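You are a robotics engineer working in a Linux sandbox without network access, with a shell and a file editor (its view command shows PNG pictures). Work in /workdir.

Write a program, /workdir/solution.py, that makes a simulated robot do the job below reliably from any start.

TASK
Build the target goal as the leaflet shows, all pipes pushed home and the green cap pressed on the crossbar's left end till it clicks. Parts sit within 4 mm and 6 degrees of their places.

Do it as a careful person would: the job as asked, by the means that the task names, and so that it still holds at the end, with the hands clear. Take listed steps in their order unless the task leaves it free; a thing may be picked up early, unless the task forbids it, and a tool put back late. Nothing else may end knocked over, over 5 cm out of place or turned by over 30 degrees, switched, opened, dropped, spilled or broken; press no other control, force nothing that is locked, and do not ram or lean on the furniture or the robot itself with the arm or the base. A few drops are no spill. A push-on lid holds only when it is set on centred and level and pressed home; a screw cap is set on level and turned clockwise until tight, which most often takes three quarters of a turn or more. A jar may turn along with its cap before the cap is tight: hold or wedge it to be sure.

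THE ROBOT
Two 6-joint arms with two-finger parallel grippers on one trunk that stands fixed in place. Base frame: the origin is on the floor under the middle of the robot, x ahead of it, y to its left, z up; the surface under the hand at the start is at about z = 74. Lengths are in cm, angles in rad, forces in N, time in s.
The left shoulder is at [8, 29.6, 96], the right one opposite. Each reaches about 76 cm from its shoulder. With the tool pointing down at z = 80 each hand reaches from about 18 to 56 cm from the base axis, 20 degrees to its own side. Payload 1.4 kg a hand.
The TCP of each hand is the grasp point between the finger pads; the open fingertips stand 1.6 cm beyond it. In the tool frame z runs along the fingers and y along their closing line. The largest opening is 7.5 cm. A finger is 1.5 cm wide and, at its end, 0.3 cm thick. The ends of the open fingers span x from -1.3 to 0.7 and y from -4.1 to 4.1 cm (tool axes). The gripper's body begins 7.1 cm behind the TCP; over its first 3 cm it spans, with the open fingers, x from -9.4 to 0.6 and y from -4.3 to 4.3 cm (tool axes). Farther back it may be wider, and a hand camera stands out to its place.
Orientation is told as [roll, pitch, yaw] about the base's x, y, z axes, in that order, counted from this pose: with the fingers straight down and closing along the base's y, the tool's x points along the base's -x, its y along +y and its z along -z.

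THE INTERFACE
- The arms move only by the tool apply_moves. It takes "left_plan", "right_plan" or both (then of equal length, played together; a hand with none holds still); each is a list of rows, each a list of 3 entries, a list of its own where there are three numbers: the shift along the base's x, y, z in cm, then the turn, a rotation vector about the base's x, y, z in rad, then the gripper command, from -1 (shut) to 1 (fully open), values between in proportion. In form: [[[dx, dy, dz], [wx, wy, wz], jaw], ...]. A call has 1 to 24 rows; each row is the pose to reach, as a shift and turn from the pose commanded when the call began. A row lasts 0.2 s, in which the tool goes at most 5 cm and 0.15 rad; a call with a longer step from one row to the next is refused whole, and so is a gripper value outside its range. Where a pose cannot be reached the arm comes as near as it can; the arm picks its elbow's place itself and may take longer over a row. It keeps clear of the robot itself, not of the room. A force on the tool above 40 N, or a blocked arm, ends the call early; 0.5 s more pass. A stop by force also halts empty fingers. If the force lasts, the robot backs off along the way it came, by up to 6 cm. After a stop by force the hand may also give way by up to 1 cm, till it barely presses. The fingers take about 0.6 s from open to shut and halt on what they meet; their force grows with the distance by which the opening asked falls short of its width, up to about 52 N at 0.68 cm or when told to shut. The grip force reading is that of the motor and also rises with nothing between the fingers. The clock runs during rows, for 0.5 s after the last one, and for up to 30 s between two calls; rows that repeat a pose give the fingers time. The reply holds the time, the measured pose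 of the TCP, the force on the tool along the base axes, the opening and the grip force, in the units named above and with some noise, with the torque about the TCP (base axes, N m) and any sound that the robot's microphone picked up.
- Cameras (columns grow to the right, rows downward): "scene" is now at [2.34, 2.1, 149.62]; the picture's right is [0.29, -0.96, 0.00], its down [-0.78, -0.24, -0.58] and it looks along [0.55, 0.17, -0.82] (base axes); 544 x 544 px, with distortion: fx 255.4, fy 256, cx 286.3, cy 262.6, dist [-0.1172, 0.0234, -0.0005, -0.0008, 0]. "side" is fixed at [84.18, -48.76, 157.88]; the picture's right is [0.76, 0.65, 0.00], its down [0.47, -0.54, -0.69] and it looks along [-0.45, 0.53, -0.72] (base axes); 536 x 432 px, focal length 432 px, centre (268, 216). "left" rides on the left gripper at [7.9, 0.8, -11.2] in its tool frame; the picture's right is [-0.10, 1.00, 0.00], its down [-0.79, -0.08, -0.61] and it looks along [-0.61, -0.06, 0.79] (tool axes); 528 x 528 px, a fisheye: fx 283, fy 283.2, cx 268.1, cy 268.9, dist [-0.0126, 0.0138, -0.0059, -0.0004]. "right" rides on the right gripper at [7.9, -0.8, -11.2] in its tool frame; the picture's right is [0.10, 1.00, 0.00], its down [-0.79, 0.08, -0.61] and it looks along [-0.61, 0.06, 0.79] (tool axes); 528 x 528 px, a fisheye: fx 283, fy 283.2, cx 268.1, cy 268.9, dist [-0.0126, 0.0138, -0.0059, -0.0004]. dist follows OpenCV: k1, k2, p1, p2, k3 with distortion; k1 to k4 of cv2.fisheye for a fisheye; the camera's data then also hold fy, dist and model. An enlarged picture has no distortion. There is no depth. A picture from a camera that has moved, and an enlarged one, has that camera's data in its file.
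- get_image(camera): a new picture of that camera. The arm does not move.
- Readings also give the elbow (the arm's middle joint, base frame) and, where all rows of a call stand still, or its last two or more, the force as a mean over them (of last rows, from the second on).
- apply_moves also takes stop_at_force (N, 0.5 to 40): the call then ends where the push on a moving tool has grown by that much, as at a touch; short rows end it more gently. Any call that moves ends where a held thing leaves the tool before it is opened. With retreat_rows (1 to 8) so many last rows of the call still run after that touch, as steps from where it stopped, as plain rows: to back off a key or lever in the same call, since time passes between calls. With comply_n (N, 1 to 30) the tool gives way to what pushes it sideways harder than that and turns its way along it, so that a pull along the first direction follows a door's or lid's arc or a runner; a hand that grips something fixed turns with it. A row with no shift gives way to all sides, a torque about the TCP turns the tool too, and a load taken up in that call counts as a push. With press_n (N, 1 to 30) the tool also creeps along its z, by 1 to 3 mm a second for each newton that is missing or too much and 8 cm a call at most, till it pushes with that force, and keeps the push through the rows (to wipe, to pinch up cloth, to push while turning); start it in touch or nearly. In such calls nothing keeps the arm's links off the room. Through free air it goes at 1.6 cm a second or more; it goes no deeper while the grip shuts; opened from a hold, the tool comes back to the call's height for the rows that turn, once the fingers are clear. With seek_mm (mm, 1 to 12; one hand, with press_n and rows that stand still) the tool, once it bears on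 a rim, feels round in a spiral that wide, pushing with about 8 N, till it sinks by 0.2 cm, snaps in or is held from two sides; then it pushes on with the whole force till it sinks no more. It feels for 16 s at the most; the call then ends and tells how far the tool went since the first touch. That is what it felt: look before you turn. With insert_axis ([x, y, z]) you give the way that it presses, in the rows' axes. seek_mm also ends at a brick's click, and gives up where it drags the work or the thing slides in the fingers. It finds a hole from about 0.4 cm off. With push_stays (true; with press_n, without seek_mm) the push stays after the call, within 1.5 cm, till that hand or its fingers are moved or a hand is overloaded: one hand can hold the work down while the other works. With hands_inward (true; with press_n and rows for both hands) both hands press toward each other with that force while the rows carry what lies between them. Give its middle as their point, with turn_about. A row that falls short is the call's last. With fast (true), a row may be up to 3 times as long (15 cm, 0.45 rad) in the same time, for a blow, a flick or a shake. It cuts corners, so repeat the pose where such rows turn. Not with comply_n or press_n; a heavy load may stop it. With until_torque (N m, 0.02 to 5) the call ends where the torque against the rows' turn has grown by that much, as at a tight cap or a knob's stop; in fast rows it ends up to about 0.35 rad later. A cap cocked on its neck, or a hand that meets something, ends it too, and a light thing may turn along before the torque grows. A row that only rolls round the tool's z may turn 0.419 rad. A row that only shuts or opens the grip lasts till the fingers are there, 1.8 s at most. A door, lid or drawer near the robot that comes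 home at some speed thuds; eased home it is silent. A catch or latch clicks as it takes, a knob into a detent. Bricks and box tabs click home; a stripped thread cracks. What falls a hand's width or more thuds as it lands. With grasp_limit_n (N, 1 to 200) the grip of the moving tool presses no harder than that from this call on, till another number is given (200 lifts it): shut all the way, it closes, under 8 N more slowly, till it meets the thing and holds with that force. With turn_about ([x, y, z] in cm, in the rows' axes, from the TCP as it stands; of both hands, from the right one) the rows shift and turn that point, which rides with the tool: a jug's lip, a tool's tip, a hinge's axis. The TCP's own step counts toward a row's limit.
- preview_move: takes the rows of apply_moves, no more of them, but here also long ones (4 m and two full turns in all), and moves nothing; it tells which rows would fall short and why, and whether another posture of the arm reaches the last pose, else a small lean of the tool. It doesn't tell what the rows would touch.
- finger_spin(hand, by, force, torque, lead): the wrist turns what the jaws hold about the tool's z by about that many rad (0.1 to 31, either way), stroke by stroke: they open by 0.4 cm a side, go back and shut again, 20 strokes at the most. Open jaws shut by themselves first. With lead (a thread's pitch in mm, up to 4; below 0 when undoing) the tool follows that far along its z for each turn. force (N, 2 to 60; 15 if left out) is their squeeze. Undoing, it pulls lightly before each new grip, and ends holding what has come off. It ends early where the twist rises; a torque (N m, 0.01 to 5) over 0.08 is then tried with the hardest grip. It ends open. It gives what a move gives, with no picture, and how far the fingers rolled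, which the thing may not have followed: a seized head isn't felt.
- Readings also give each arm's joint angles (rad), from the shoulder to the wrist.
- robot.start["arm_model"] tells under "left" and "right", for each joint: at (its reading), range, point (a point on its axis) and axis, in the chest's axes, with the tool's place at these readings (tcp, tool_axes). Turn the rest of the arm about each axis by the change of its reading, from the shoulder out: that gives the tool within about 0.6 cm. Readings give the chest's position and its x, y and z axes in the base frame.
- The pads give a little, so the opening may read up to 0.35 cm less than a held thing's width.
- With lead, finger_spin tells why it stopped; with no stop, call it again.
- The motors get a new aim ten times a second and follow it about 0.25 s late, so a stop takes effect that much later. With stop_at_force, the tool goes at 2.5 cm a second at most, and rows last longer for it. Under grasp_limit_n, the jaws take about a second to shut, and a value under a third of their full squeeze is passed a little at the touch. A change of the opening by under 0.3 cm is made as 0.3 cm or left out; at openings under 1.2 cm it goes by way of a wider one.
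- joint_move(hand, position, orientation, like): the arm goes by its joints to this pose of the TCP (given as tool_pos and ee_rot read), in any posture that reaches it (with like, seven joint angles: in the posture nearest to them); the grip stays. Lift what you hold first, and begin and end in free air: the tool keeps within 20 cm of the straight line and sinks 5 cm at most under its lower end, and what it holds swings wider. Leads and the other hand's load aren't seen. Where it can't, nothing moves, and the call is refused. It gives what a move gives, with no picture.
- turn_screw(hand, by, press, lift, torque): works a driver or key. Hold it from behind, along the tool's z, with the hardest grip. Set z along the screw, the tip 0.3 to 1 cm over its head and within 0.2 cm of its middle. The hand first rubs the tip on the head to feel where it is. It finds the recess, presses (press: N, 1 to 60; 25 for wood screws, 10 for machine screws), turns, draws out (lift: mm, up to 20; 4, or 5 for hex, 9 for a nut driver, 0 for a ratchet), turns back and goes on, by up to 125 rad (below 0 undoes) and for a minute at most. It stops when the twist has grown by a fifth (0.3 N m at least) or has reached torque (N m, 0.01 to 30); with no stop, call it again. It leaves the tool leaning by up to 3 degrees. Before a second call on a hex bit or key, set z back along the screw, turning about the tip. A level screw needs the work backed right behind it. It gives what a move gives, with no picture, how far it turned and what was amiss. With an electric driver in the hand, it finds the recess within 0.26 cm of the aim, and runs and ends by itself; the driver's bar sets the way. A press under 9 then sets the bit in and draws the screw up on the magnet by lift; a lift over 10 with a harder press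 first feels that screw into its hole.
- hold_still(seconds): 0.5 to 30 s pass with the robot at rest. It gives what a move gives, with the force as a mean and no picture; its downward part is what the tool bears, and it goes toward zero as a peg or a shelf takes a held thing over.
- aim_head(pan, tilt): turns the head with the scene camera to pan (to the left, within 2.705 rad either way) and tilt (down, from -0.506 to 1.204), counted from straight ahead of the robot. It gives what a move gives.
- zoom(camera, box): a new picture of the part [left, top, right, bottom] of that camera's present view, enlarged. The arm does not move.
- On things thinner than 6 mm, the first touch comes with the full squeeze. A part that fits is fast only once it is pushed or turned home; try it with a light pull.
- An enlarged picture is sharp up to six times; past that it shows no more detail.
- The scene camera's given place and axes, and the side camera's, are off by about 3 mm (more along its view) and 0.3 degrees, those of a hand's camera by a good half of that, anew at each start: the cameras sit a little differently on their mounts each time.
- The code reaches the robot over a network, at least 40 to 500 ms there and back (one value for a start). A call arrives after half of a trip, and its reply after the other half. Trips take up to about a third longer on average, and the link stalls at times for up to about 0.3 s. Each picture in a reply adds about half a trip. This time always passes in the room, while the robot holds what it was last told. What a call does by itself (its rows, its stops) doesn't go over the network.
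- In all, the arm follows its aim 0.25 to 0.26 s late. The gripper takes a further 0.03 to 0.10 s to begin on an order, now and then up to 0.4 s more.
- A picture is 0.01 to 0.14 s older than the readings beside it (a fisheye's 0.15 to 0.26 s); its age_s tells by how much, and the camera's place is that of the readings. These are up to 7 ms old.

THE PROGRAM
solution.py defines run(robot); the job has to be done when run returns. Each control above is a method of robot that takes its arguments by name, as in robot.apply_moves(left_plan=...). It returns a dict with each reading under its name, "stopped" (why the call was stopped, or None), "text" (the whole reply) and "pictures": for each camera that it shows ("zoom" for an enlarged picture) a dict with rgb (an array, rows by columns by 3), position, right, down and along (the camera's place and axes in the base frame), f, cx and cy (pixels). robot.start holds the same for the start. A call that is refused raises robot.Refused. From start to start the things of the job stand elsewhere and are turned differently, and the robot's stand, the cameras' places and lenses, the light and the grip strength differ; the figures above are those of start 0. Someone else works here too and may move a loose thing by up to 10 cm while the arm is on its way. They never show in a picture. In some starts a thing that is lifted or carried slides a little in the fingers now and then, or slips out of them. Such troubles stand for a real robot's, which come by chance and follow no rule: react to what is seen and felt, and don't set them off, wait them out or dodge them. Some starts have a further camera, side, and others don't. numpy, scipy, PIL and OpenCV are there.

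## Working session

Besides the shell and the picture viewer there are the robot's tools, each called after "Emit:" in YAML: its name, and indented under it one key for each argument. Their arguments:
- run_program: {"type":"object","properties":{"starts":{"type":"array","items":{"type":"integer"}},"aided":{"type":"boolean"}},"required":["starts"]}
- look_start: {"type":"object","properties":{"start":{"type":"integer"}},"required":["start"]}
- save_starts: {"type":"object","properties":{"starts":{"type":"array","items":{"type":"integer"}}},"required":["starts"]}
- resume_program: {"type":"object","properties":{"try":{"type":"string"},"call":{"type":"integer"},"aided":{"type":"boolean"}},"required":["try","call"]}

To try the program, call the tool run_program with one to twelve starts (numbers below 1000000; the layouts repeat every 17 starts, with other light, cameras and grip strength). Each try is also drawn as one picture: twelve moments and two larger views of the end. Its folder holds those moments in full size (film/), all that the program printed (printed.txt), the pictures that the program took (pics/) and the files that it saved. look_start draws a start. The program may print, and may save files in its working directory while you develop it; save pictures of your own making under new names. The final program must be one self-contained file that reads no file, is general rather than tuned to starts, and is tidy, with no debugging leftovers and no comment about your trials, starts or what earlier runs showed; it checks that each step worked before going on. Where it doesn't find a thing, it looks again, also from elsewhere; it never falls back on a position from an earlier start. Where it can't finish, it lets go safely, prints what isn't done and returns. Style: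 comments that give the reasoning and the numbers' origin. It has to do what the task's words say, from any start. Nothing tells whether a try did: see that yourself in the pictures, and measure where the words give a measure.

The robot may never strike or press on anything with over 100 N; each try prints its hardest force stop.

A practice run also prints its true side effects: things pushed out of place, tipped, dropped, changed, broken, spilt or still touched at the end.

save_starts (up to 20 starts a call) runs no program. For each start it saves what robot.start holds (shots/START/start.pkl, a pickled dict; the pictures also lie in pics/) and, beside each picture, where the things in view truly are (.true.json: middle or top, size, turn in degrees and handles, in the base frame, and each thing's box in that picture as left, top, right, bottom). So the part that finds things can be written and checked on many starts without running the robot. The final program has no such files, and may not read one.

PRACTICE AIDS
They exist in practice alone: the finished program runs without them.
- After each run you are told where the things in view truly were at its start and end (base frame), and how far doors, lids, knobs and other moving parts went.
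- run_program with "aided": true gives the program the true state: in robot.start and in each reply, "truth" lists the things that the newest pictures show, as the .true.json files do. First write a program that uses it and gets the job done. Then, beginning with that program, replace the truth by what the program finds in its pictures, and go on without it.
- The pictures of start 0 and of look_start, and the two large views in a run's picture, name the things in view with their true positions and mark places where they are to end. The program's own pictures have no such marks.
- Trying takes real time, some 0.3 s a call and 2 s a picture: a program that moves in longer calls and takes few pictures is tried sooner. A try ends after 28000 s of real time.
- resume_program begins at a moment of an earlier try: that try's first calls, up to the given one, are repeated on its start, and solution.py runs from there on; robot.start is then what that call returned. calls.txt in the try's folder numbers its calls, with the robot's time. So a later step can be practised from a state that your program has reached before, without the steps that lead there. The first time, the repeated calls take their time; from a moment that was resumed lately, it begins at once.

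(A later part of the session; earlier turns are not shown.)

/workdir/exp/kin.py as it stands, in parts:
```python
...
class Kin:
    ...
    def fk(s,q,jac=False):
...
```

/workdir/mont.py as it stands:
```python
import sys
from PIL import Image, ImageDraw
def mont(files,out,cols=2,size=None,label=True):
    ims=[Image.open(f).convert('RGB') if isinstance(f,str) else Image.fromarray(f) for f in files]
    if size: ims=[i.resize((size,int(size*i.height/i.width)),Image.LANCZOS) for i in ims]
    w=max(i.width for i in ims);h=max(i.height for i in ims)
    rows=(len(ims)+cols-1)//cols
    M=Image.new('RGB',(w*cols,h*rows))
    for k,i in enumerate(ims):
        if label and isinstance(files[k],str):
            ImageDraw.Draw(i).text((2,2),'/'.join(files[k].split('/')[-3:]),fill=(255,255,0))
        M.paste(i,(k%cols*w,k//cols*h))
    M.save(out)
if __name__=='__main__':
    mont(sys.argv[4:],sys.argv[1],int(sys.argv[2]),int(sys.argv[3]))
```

Emit:
run_program:
  starts: [10,8]
  aided: true

```text
start 10: the program ran to its end; ended at 532 s after 482 calls; force stops 0; side effects: none; picture: runs/005_start10/film.png
truly, at the start (base frame, cm): goal frame middle [46.0, -6.0, 76.9], turned -96.0 degrees; long pipe middle [37.4, 23.1, 76.9], turned -90.0 degrees; short pipe middle [55.9, 23.3, 76.9], turned -90.0 degrees; post pad middle [32.5, 34.3, 80.1], turned 24.0 degrees; tee fitting middle [31.8, -28.0, 77.3], turned -90.0 degrees; slip cap middle [44.7, -28.4, 75.7], turned 167.0 degrees; long pipe middle [37.5, 17.6, 76.9], turned -90.0 degrees; short pipe middle [56.0, 17.8, 76.9], turned -90.0 degrees; post pad middle [42.4, 34.8, 80.1], turned 175.0 degrees; tee fitting middle [39.3, -28.0, 77.3], turned -90.0 degrees; slip cap middle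 [50.2, -32.4, 75.7], turned 180.0 degrees; net panel middle [44.8, -43.5, 78.6], turned 0.0 degrees; yellow target middle [44.8, -36.5, 78.4], turned -90.0 degrees; blue target middle [54.8, -36.5, 80.4], turned -90.0 degrees; orange target middle [34.8, -36.5, 78.4], turned -90.0 degrees; crossbar middle [45.9, 28.7, 76.9], turned -90.0 degrees
truly, at the end (base frame, cm): goal frame middle [46.0, -6.0, 76.9], turned -96.0 degrees; long pipe middle [37.4, 23.1, 76.9], turned -90.0 degrees; short pipe middle [55.9, 23.3, 76.9], turned -90.0 degrees; post pad middle [32.5, 34.3, 80.1], turned 24.0 degrees; tee fitting middle [31.8, -28.0, 77.3], turned -90.0 degrees; slip cap middle [44.7, -28.4, 75.7], turned 167.0 degrees; long pipe middle [37.5, 17.6, 76.9], turned -90.0 degrees; short pipe middle [56.0, 17.8, 76.9], turned -90.0 degrees; post pad middle [42.4, 34.8, 80.1], turned 175.0 degrees; tee fitting middle [39.3, -28.0, 77.3], turned -90.0 degrees; slip cap middle [50.2, -32.4, 75.7], turned 180.0 degrees; net panel middle [44.8, -43.5, 78.6], turned 0.0 degrees; yellow target middle [44.8, -36.5, 78.4], turned -90.0 degrees; blue target middle [54.8, -36.5, 80.4], turned -90.0 degrees; orange target middle [34.8, -36.5, 78.4], turned -90.0 degrees; crossbar middle [45.9, 28.7, 76.9], turned -90.0 degrees
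clock: 2.5
left_tool_pos: [41.05, 19.86, 97.02]
left_ee_rot: [-0.014, -0.33, 0.007]
left_force: [-2.1, -0.5, -0.5]
left_wrist_torque: [-0.01, 0.01, 0.01]
left_opening: 7.51
left_grip_force: 0.0
left_joint angles: [0.286, 0.218, 0.0, 1.614, 0.988, 1.651, 0.278]
left_elbow: [13.41, 27.82, 121.8]
right
clock: 5.9
left_tool_pos: [41.05, 19.86, 97.02]
left_ee_rot: [-0.014, -0.33, 0.007]
left_force: [-0.9, -0.2, -0.6]
left_wrist_torque: [-0.01, 0.07, 0.0]
left_opening: 7.51
left_grip_force: 0.0
left_joint angles: [0.286, 0.218, 0.0, 1.614, 0.988, 1.651, 0.278]
left_elbow: [13.41, 27.82, 121.8]
right_

start 8: the program ran to its end; ended at 565 s after 482 calls; force stops 0; side effects: none; picture: runs/005_start8/film.png
truly, at the start (base frame, cm): goal frame middle [44.8, -5.4, 76.9], turned -95.0 degrees; long pipe middle [36.1, 21.1, 76.9], turned -90.0 degrees; short pipe middle [54.6, 21.2, 76.9], turned -90.0 degrees; post pad middle [46.1, 42.3, 79.5], turned -55.0 degrees; tee fitting middle [31.8, -28.0, 77.3], turned -90.0 degrees; slip cap middle [50.0, -33.0, 75.7], turned 169.0 degrees; long pipe middle [36.1, 15.6, 76.9], turned -90.0 degrees; short pipe middle [54.6, 15.7, 76.9], turned -90.0 degrees; post pad middle [38.5, 40.8, 79.5], turned -112.0 degrees; tee fitting middle [39.3, -28.0, 77.3], turned -90.0 degrees; slip cap middle [52.3, -28.0, 75.7], turned -90.0 degrees; net panel middle [44.8, -43.5, 78.6], turned 0.0 degrees; yellow target middle [44.8, -36.5, 78.4], turned -90.0 degrees; blue target middle [54.8, -36.5, 80.4], turned -90.0 degrees; orange target middle [34.8, -36.5, 78.4], turned -90.0 degrees; crossbar middle [44.6, 26.6, 76.9], turned -90.0 degrees
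truly, at the end (base frame, cm): goal frame middle [44.8, -5.4, 76.9], turned -95.0 degrees; long pipe middle [36.1, 21.1, 76.9], turned -90.0 degrees; short pipe middle [54.6, 21.2, 76.9], turned -90.0 degrees; post pad middle [46.1, 42.3, 79.5], turned -55.0 degrees; tee fitting middle [31.8, -28.0, 77.3], turned -90.0 degrees; slip cap middle [50.0, -33.0, 75.7], turned 169.0 degrees; long pipe middle [36.1, 15.6, 76.9], turned -90.0 degrees; short pipe middle [54.6, 15.7, 76.9], turned -90.0 degrees; post pad middle [38.5, 40.8, 79.5], turned -112.0 degrees; tee fitting middle [39.3, -28.0, 77.3], turned -90.0 degrees; slip cap middle [52.3, -28.0, 75.7], turned -90.0 degrees; net panel middle [44.8, -43.5, 78.6], turned 0.0 degrees; yellow target middle [44.8, -36.5, 78.4], turned -90.0 degrees; blue target middle [54.8, -36.5, 80.4], turned -90.0 degrees; orange target middle [34.8, -36.5, 78.4], turned -90.0 degrees; crossbar middle [44.6, 26.6, 76.9], turned -90.0 degrees
clock: 2.5
left_tool_pos: [41.14, 19.71, 97.08]
left_ee_rot: [-0.011, -0.331, 0.007]
left_force: [-2.2, -0.5, -0.1]
left_wrist_torque: [-0.01, 0.04, 0.03]
left_opening: 7.51
left_grip_force: 0.0
left_joint angles: [0.291, 0.222, 0.0, 1.607, 0.991, 1.656, 0.283]
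left_elbow: [13.5, 27.79, 121.8]
right
clock: 6.1
left_tool_pos: [41.16, 19.71, 97.08]
left_ee_rot: [-0.01, -0.333, 0.007]
left_force: [-1.9, 0.6, -0.2]
left_wrist_torque: [-0.02, 0.04, 0.02]
left_opening: 7.51
left_grip_force: 0.1
left_joint angles: [0.291, 0.222, 0.0, 1.607, 0.99, 1.656, 0.283]
left_elbow: [13.5, 27.79, 121.8]
right_to
```

```bash
cd /workdir; ls runs; cat > plot.py <<'E'
import numpy as np, cv2
def panel(series,w=480,h=300,title='',dots=False):
    im=np.full((h,w,3),255,np.uint8)
    X=np.concatenate([s[0] for s in series]);Y=np.concatenate([s[1] for s in series])
    x0,x1,y0,y1=X.min(),X.max()+1e-9,Y.min(),Y.max()+1e-9
    cols=[(200,0,0),(0,0,220),(0,150,0),(0,0,0),(200,0,200),(0,160,160)]
    f=lambda x,y:np.c_[10+(np.array(x)-x0)/(x1-x0)*(w-20),h-10-(np.array(y)-y0)/(y1-y0)*(h-35)].astype(np.int32)
    if y0<0<y1: cv2.polylines(im,[f([x0,x1],[0,0])],False,(200,200,200))
    for s,c in zip(series,cols*9):
        P=f(*s)
        if not dots: cv2.polylines(im,[P],False,c,1,cv2.LINE_AA)
        for p in P: cv2.circle(im,tuple(map(int,p)),1,c,-1)
    cv2.putText(im,f'{title} x {x0:.3f}..{x1:.3f} y {y0:.3f}..{y1:.3f}',(5,15),0,.45,(0,0,0),1,cv2.LINE_AA); cv2.rectangle(im,(0,0),(w-1,h-1),(0,0,0))
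    return im
def grid(ps,cols,out):
    ps=list(ps)
    while len(ps)%cols: ps.append(np.zeros_like(ps[0]))
    cv2.imwrite(out,np.vstack([np.hstack(ps[i:i+cols]) for i in range(0,len(ps),cols)]))
E
cat > tmp/j.py <<'E'
import pickle,glob,numpy as np,sys
sys.path.insert(0,'.')
from plot import *
ps=[]
D=[pickle.load(open(f,'rb')) for f in sorted(glob.glob('runs/*/joint.pkl'))]
for j in range(6):
  for o in D:
    for h in('left','right'):
        qc=np.array([x[h][0] for x in o]);q=np.array([x[h][1] for x in o])
        ps.append(panel([(qc[:110,j],(qc-q)[:110,j])],w=420,h=220,title=f'{h} j{j}'))
grid(ps,4,'tmp/a.png')
E
python3 tmp/j.py
```

```text
001_start0
003_start0
004_start0
005_start10
005_start8
```

View /workdir/tmp/a.png

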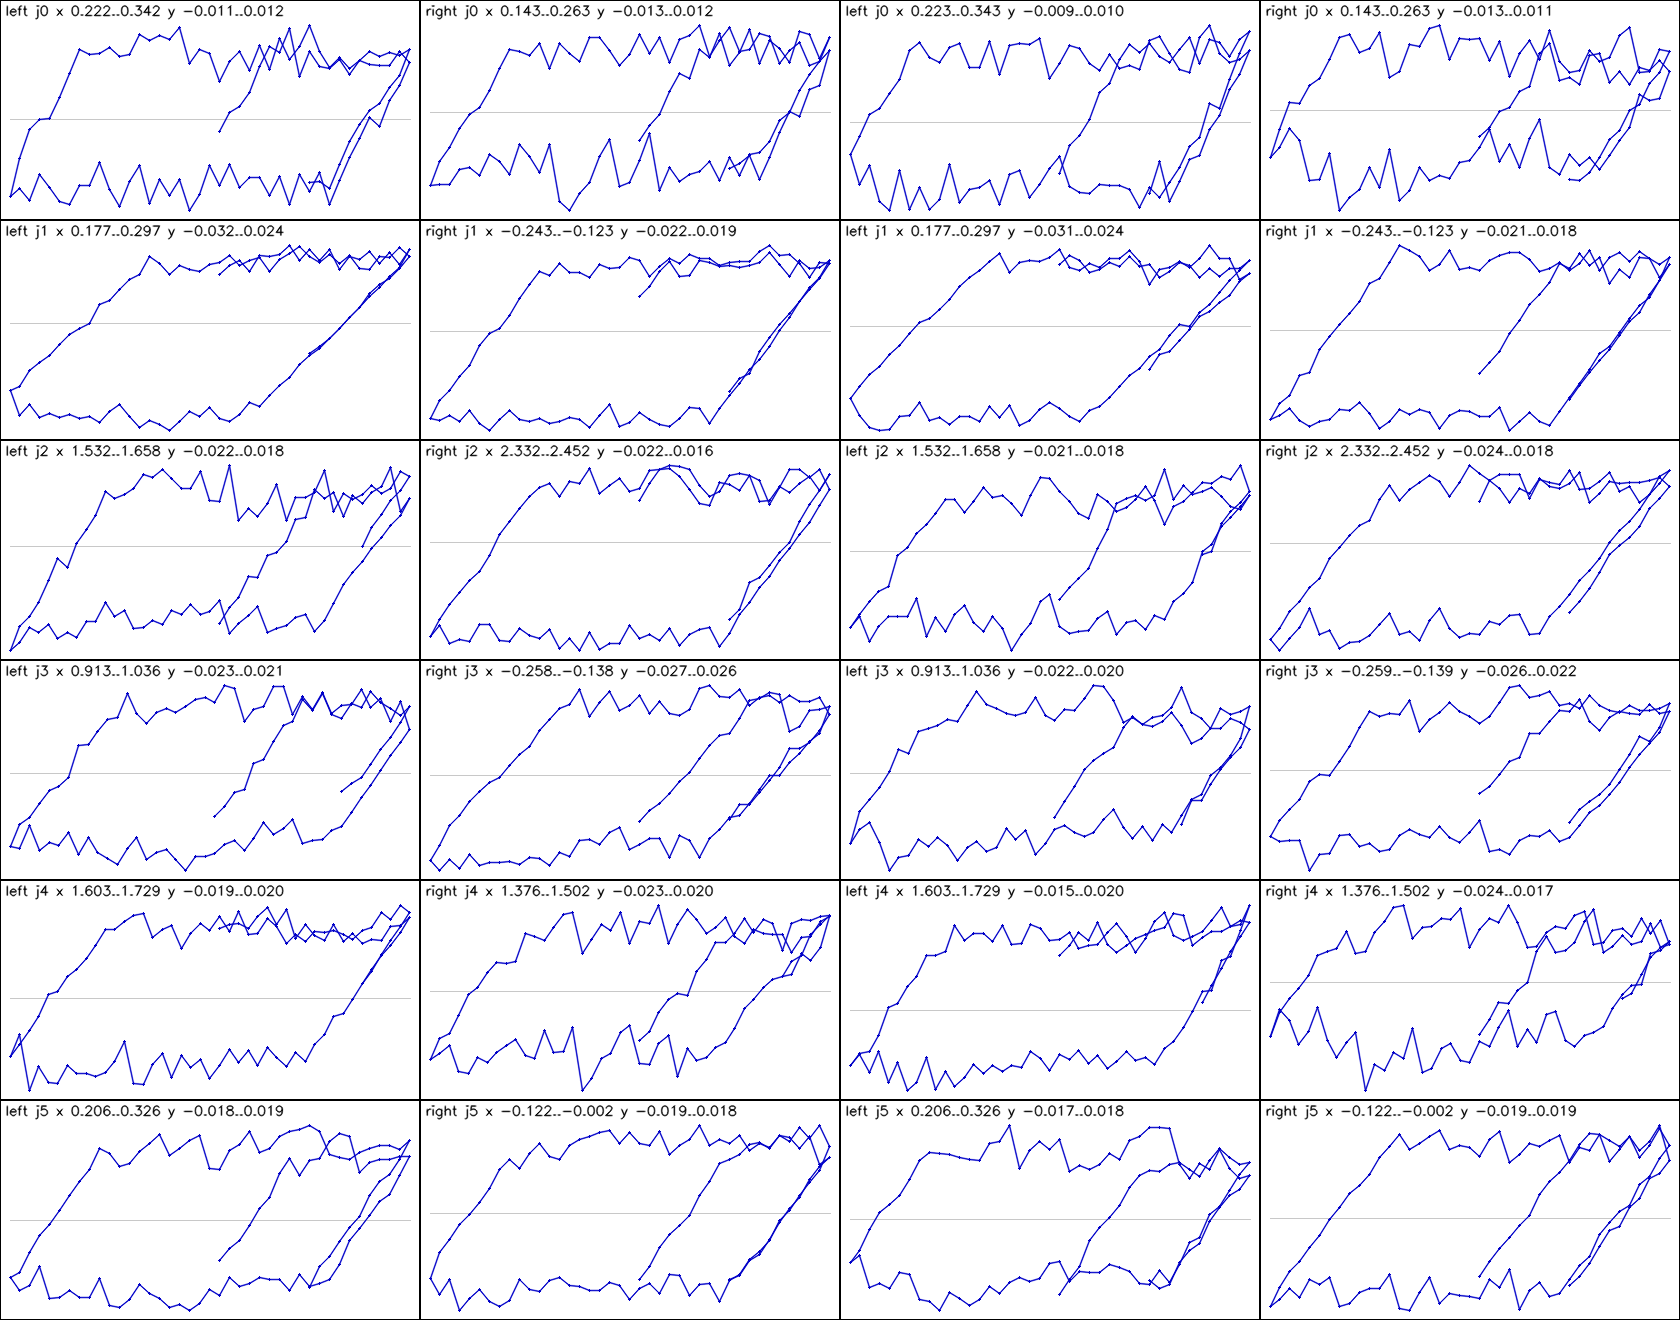

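```bash
cd /workdir; d=runs/005_start10; python3 mont.py tmp/a.png 4 480 $(ls $d/pics/*.png | tail -10 | sed -n '1p;2p;3p;4p;5p;6p;7p;10p')
```

```text
(no output)
```

View /workdir/tmp/a.png

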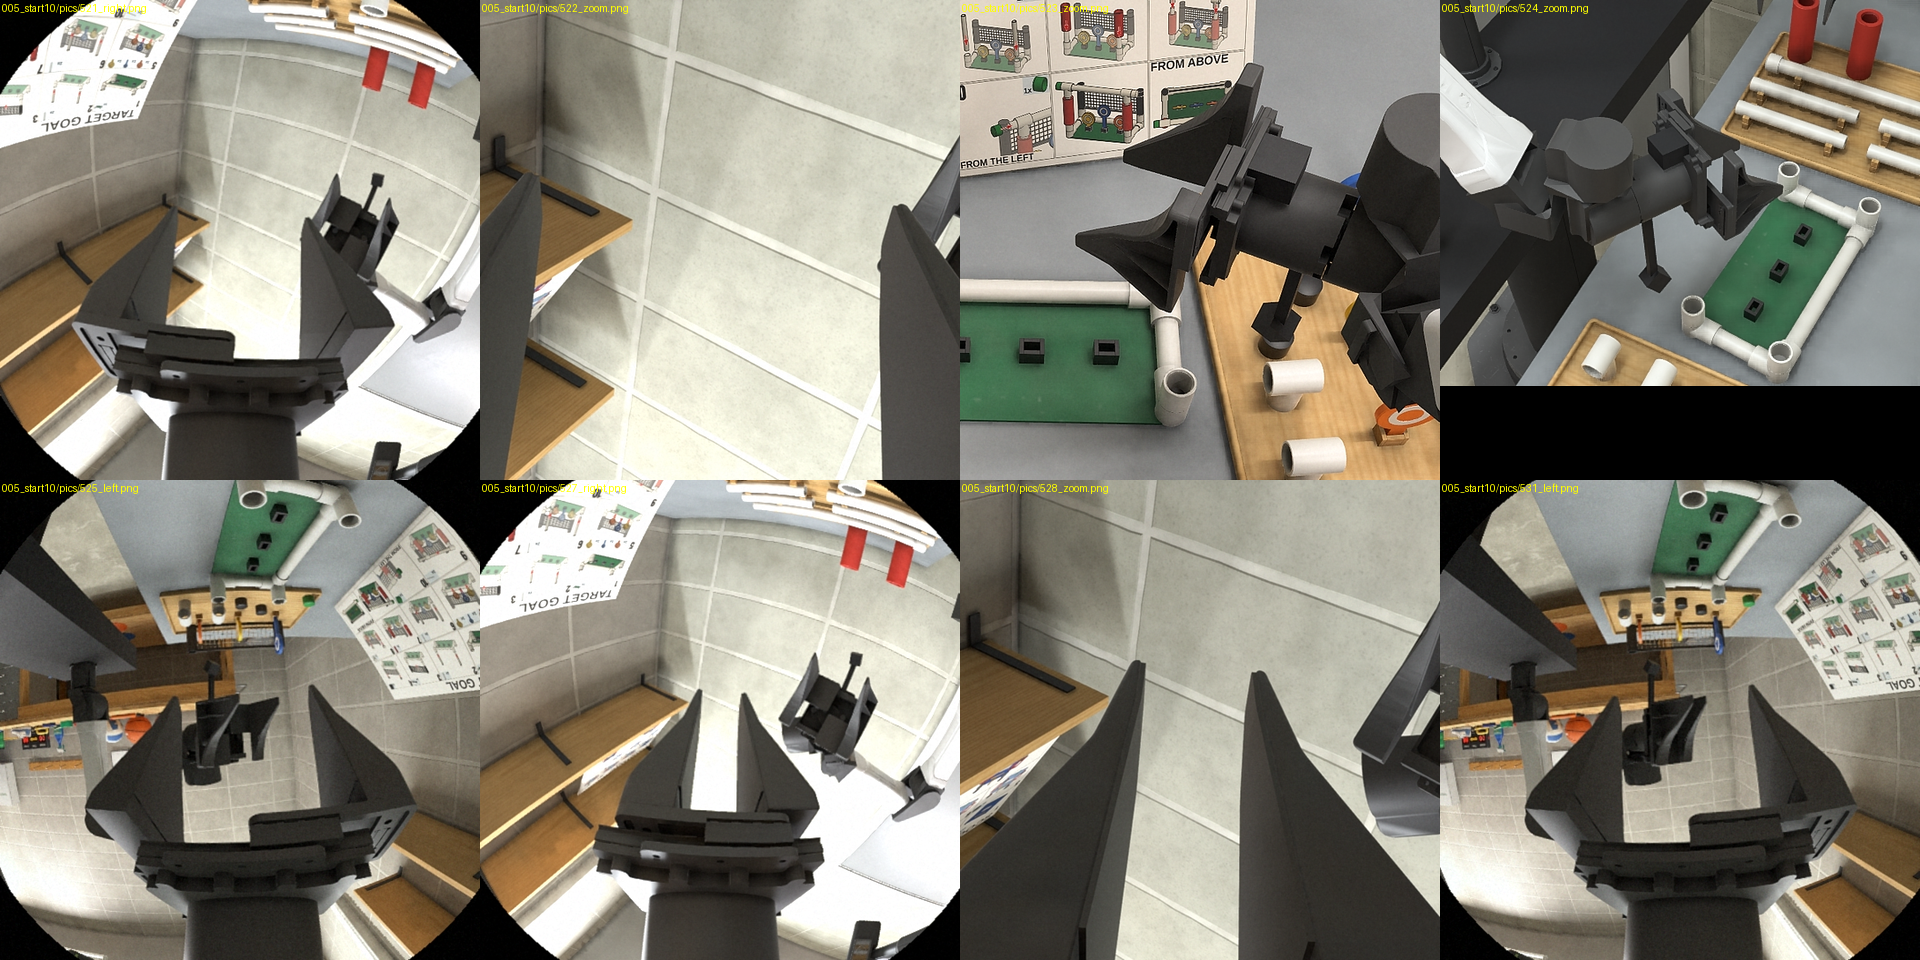

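```bash
cd /workdir; for f in 039_left 040_zoom 041_zoom 042_zoom; do cat runs/004_start0/pics/$f.json; echo; done; cat runs/004_start0/pics/00[23]_zoom.json; echo; for s in 0 1 2 3 4 5 6 7; do python3 - <<E
import pickle,numpy as np
exec(open('exp/base.py').read());exec(open('exp/kin.py').read())
s=pickle.load(open('shots/$s/start.pkl','rb'))
p=s['pictures']; print(p['scene']['rgb'].shape,p['scene']['f'],p['left']['rgb'].shape,p['left']['f'],p['left']['cx'],end=' ')
for h in('left','right'):
    k=Kin(s,h);c=p[h]; print(k.R.T@(c['position']-k.p),k.R.T@c['along'],k.fk(np.array([0,0,1.5708,0,1.5708,0]))[0],end=' ')
print()
E
done
```

```text
{"position": [28.19, 12.25, 83.57], "right": [0.0894, 0.9933, 0.0741], "down": [0.1734, -0.0888, 0.9808], "along": [0.9808, -0.0749, -0.1801], "f": 283.0, "cx": 268.1, "cy": 268.9, "fy": 283.2, "dist": [-0.0126, 0.0138, -0.0059, -0.0004], "model": "fisheye", "age_s": 0.2}
{"position": [28.2, 12.25, 83.57], "right": [0.0892, 0.9933, 0.0741], "down": [0.1732, -0.0888, 0.9809], "along": [0.9809, -0.0746, -0.1799], "f": 668.5, "cx": -189.3, "cy": 443.5, "age_s": 0.22}
{"position": [28.2, 12.25, 83.57], "right": [0.0891, 0.9933, 0.0741], "down": [0.173, -0.0887, 0.9809], "along": [0.9809, -0.0746, -0.1797], "f": 718.5, "cx": 729.0, "cy": 322.9, "age_s": 0.207}
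{"position": [28.21, 12.24, 83.57], "right": [0.0891, 0.9933, 0.0739], "down": [0.1727, -0.0885, 0.981], "along": [0.981, -0.0746, -0.1793], "f": 989.1, "cx": 287.8, "cy": 413.7, "age_s": 0.203}
{"position": [2.34, 2.1, 149.62], "right": [0.2893, -0.9572, 0.0], "down": [-0.7802, -0.2358, -0.5793], "along": [0.5545, 0.1676, -0.8151], "f": 2303.0, "cx": 429.0, "cy": 231.8, "age_s": 0.034}{"position": [2.34, 2.1, 149.62], "right": [0.2893, -0.9572, 0.0], "down": [-0.7803, -0.2358, -0.5793], "along": [0.5545, 0.1676, -0.8151], "f": 2258.7, "cx": -200.9, "cy": 115.2, "age_s": 0.033}
(544, 544, 3) 255.4 (528, 528, 3) 283.0 268.1 [  7.835   0.705 -11.094] [-0.608 -0.058  0.791] [ 56.54   29.995 124.001] [  7.913  -0.752 -11.278] [-0.608  0.061  0.791] [ 56.528 -30.    123.987] 
(544, 544, 3) 333.9 (528, 528, 3) 283.0 268.1 [  7.85    0.711 -11.073] [-0.61 -0.06  0.79] [ 56.517  29.999 123.995] [  7.894  -0.749 -11.248] [-0.61   0.059  0.79 ] [ 56.531 -29.993 123.999] 
(544, 544, 3) 269.2 (528, 528, 3) 283.0 268.1 [  7.828   0.745 -11.106] [-0.609 -0.059  0.791] [ 56.534  29.995 123.999] [  7.903  -0.754 -11.294] [-0.609  0.06   0.791] [ 56.535 -30.    124.001] 
(544, 544, 3) 328.3 (528, 528, 3) 283.0 268.1 [  7.854   0.712 -11.092] [-0.608 -0.059  0.791] [ 56.528  29.995 124.013] [  7.92   -0.755 -11.242] [-0.608  0.06   0.791] [ 56.524 -30.008 123.995] 
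(544, 544, 3) 306.7 (528, 528, 3) 283.0 268.1 [  7.829   0.694 -11.09 ] [-0.61 -0.06  0.79] [ 56.535  29.999 123.991] [  7.908  -0.753 -11.283] [-0.609  0.059  0.791] [ 56.525 -30.    124.001] 
(544, 544, 3) 291.6 (528, 528, 3) 283.0 268.1 [  7.836   0.723 -11.079] [-0.609 -0.059  0.791] [ 56.537  30.    124.007] [  7.901  -0.749 -11.287] [-0.609  0.06   0.791] [ 56.533 -29.998 123.99 ] 
(544, 544, 3) 268.7 (528, 528, 3) 283.0 268.1 [  7.851   0.748 -11.094] [-0.61  -0.058  0.79 ] [ 56.533  29.996 123.999] [  7.9    -0.743 -11.288] [-0.61   0.062  0.79 ] [ 56.533 -29.995 123.998] 
(544, 544, 3) 256.4 (528, 528, 3) 283.0 268.1 [  7.823   0.701 -11.091] [-0.609 -0.059  0.791] [ 56.53   30.003 123.993] [  7.903  -0.733 -11.271] [-0.609  0.061  0.791] [ 56.528 -30.003 124.005] 
```

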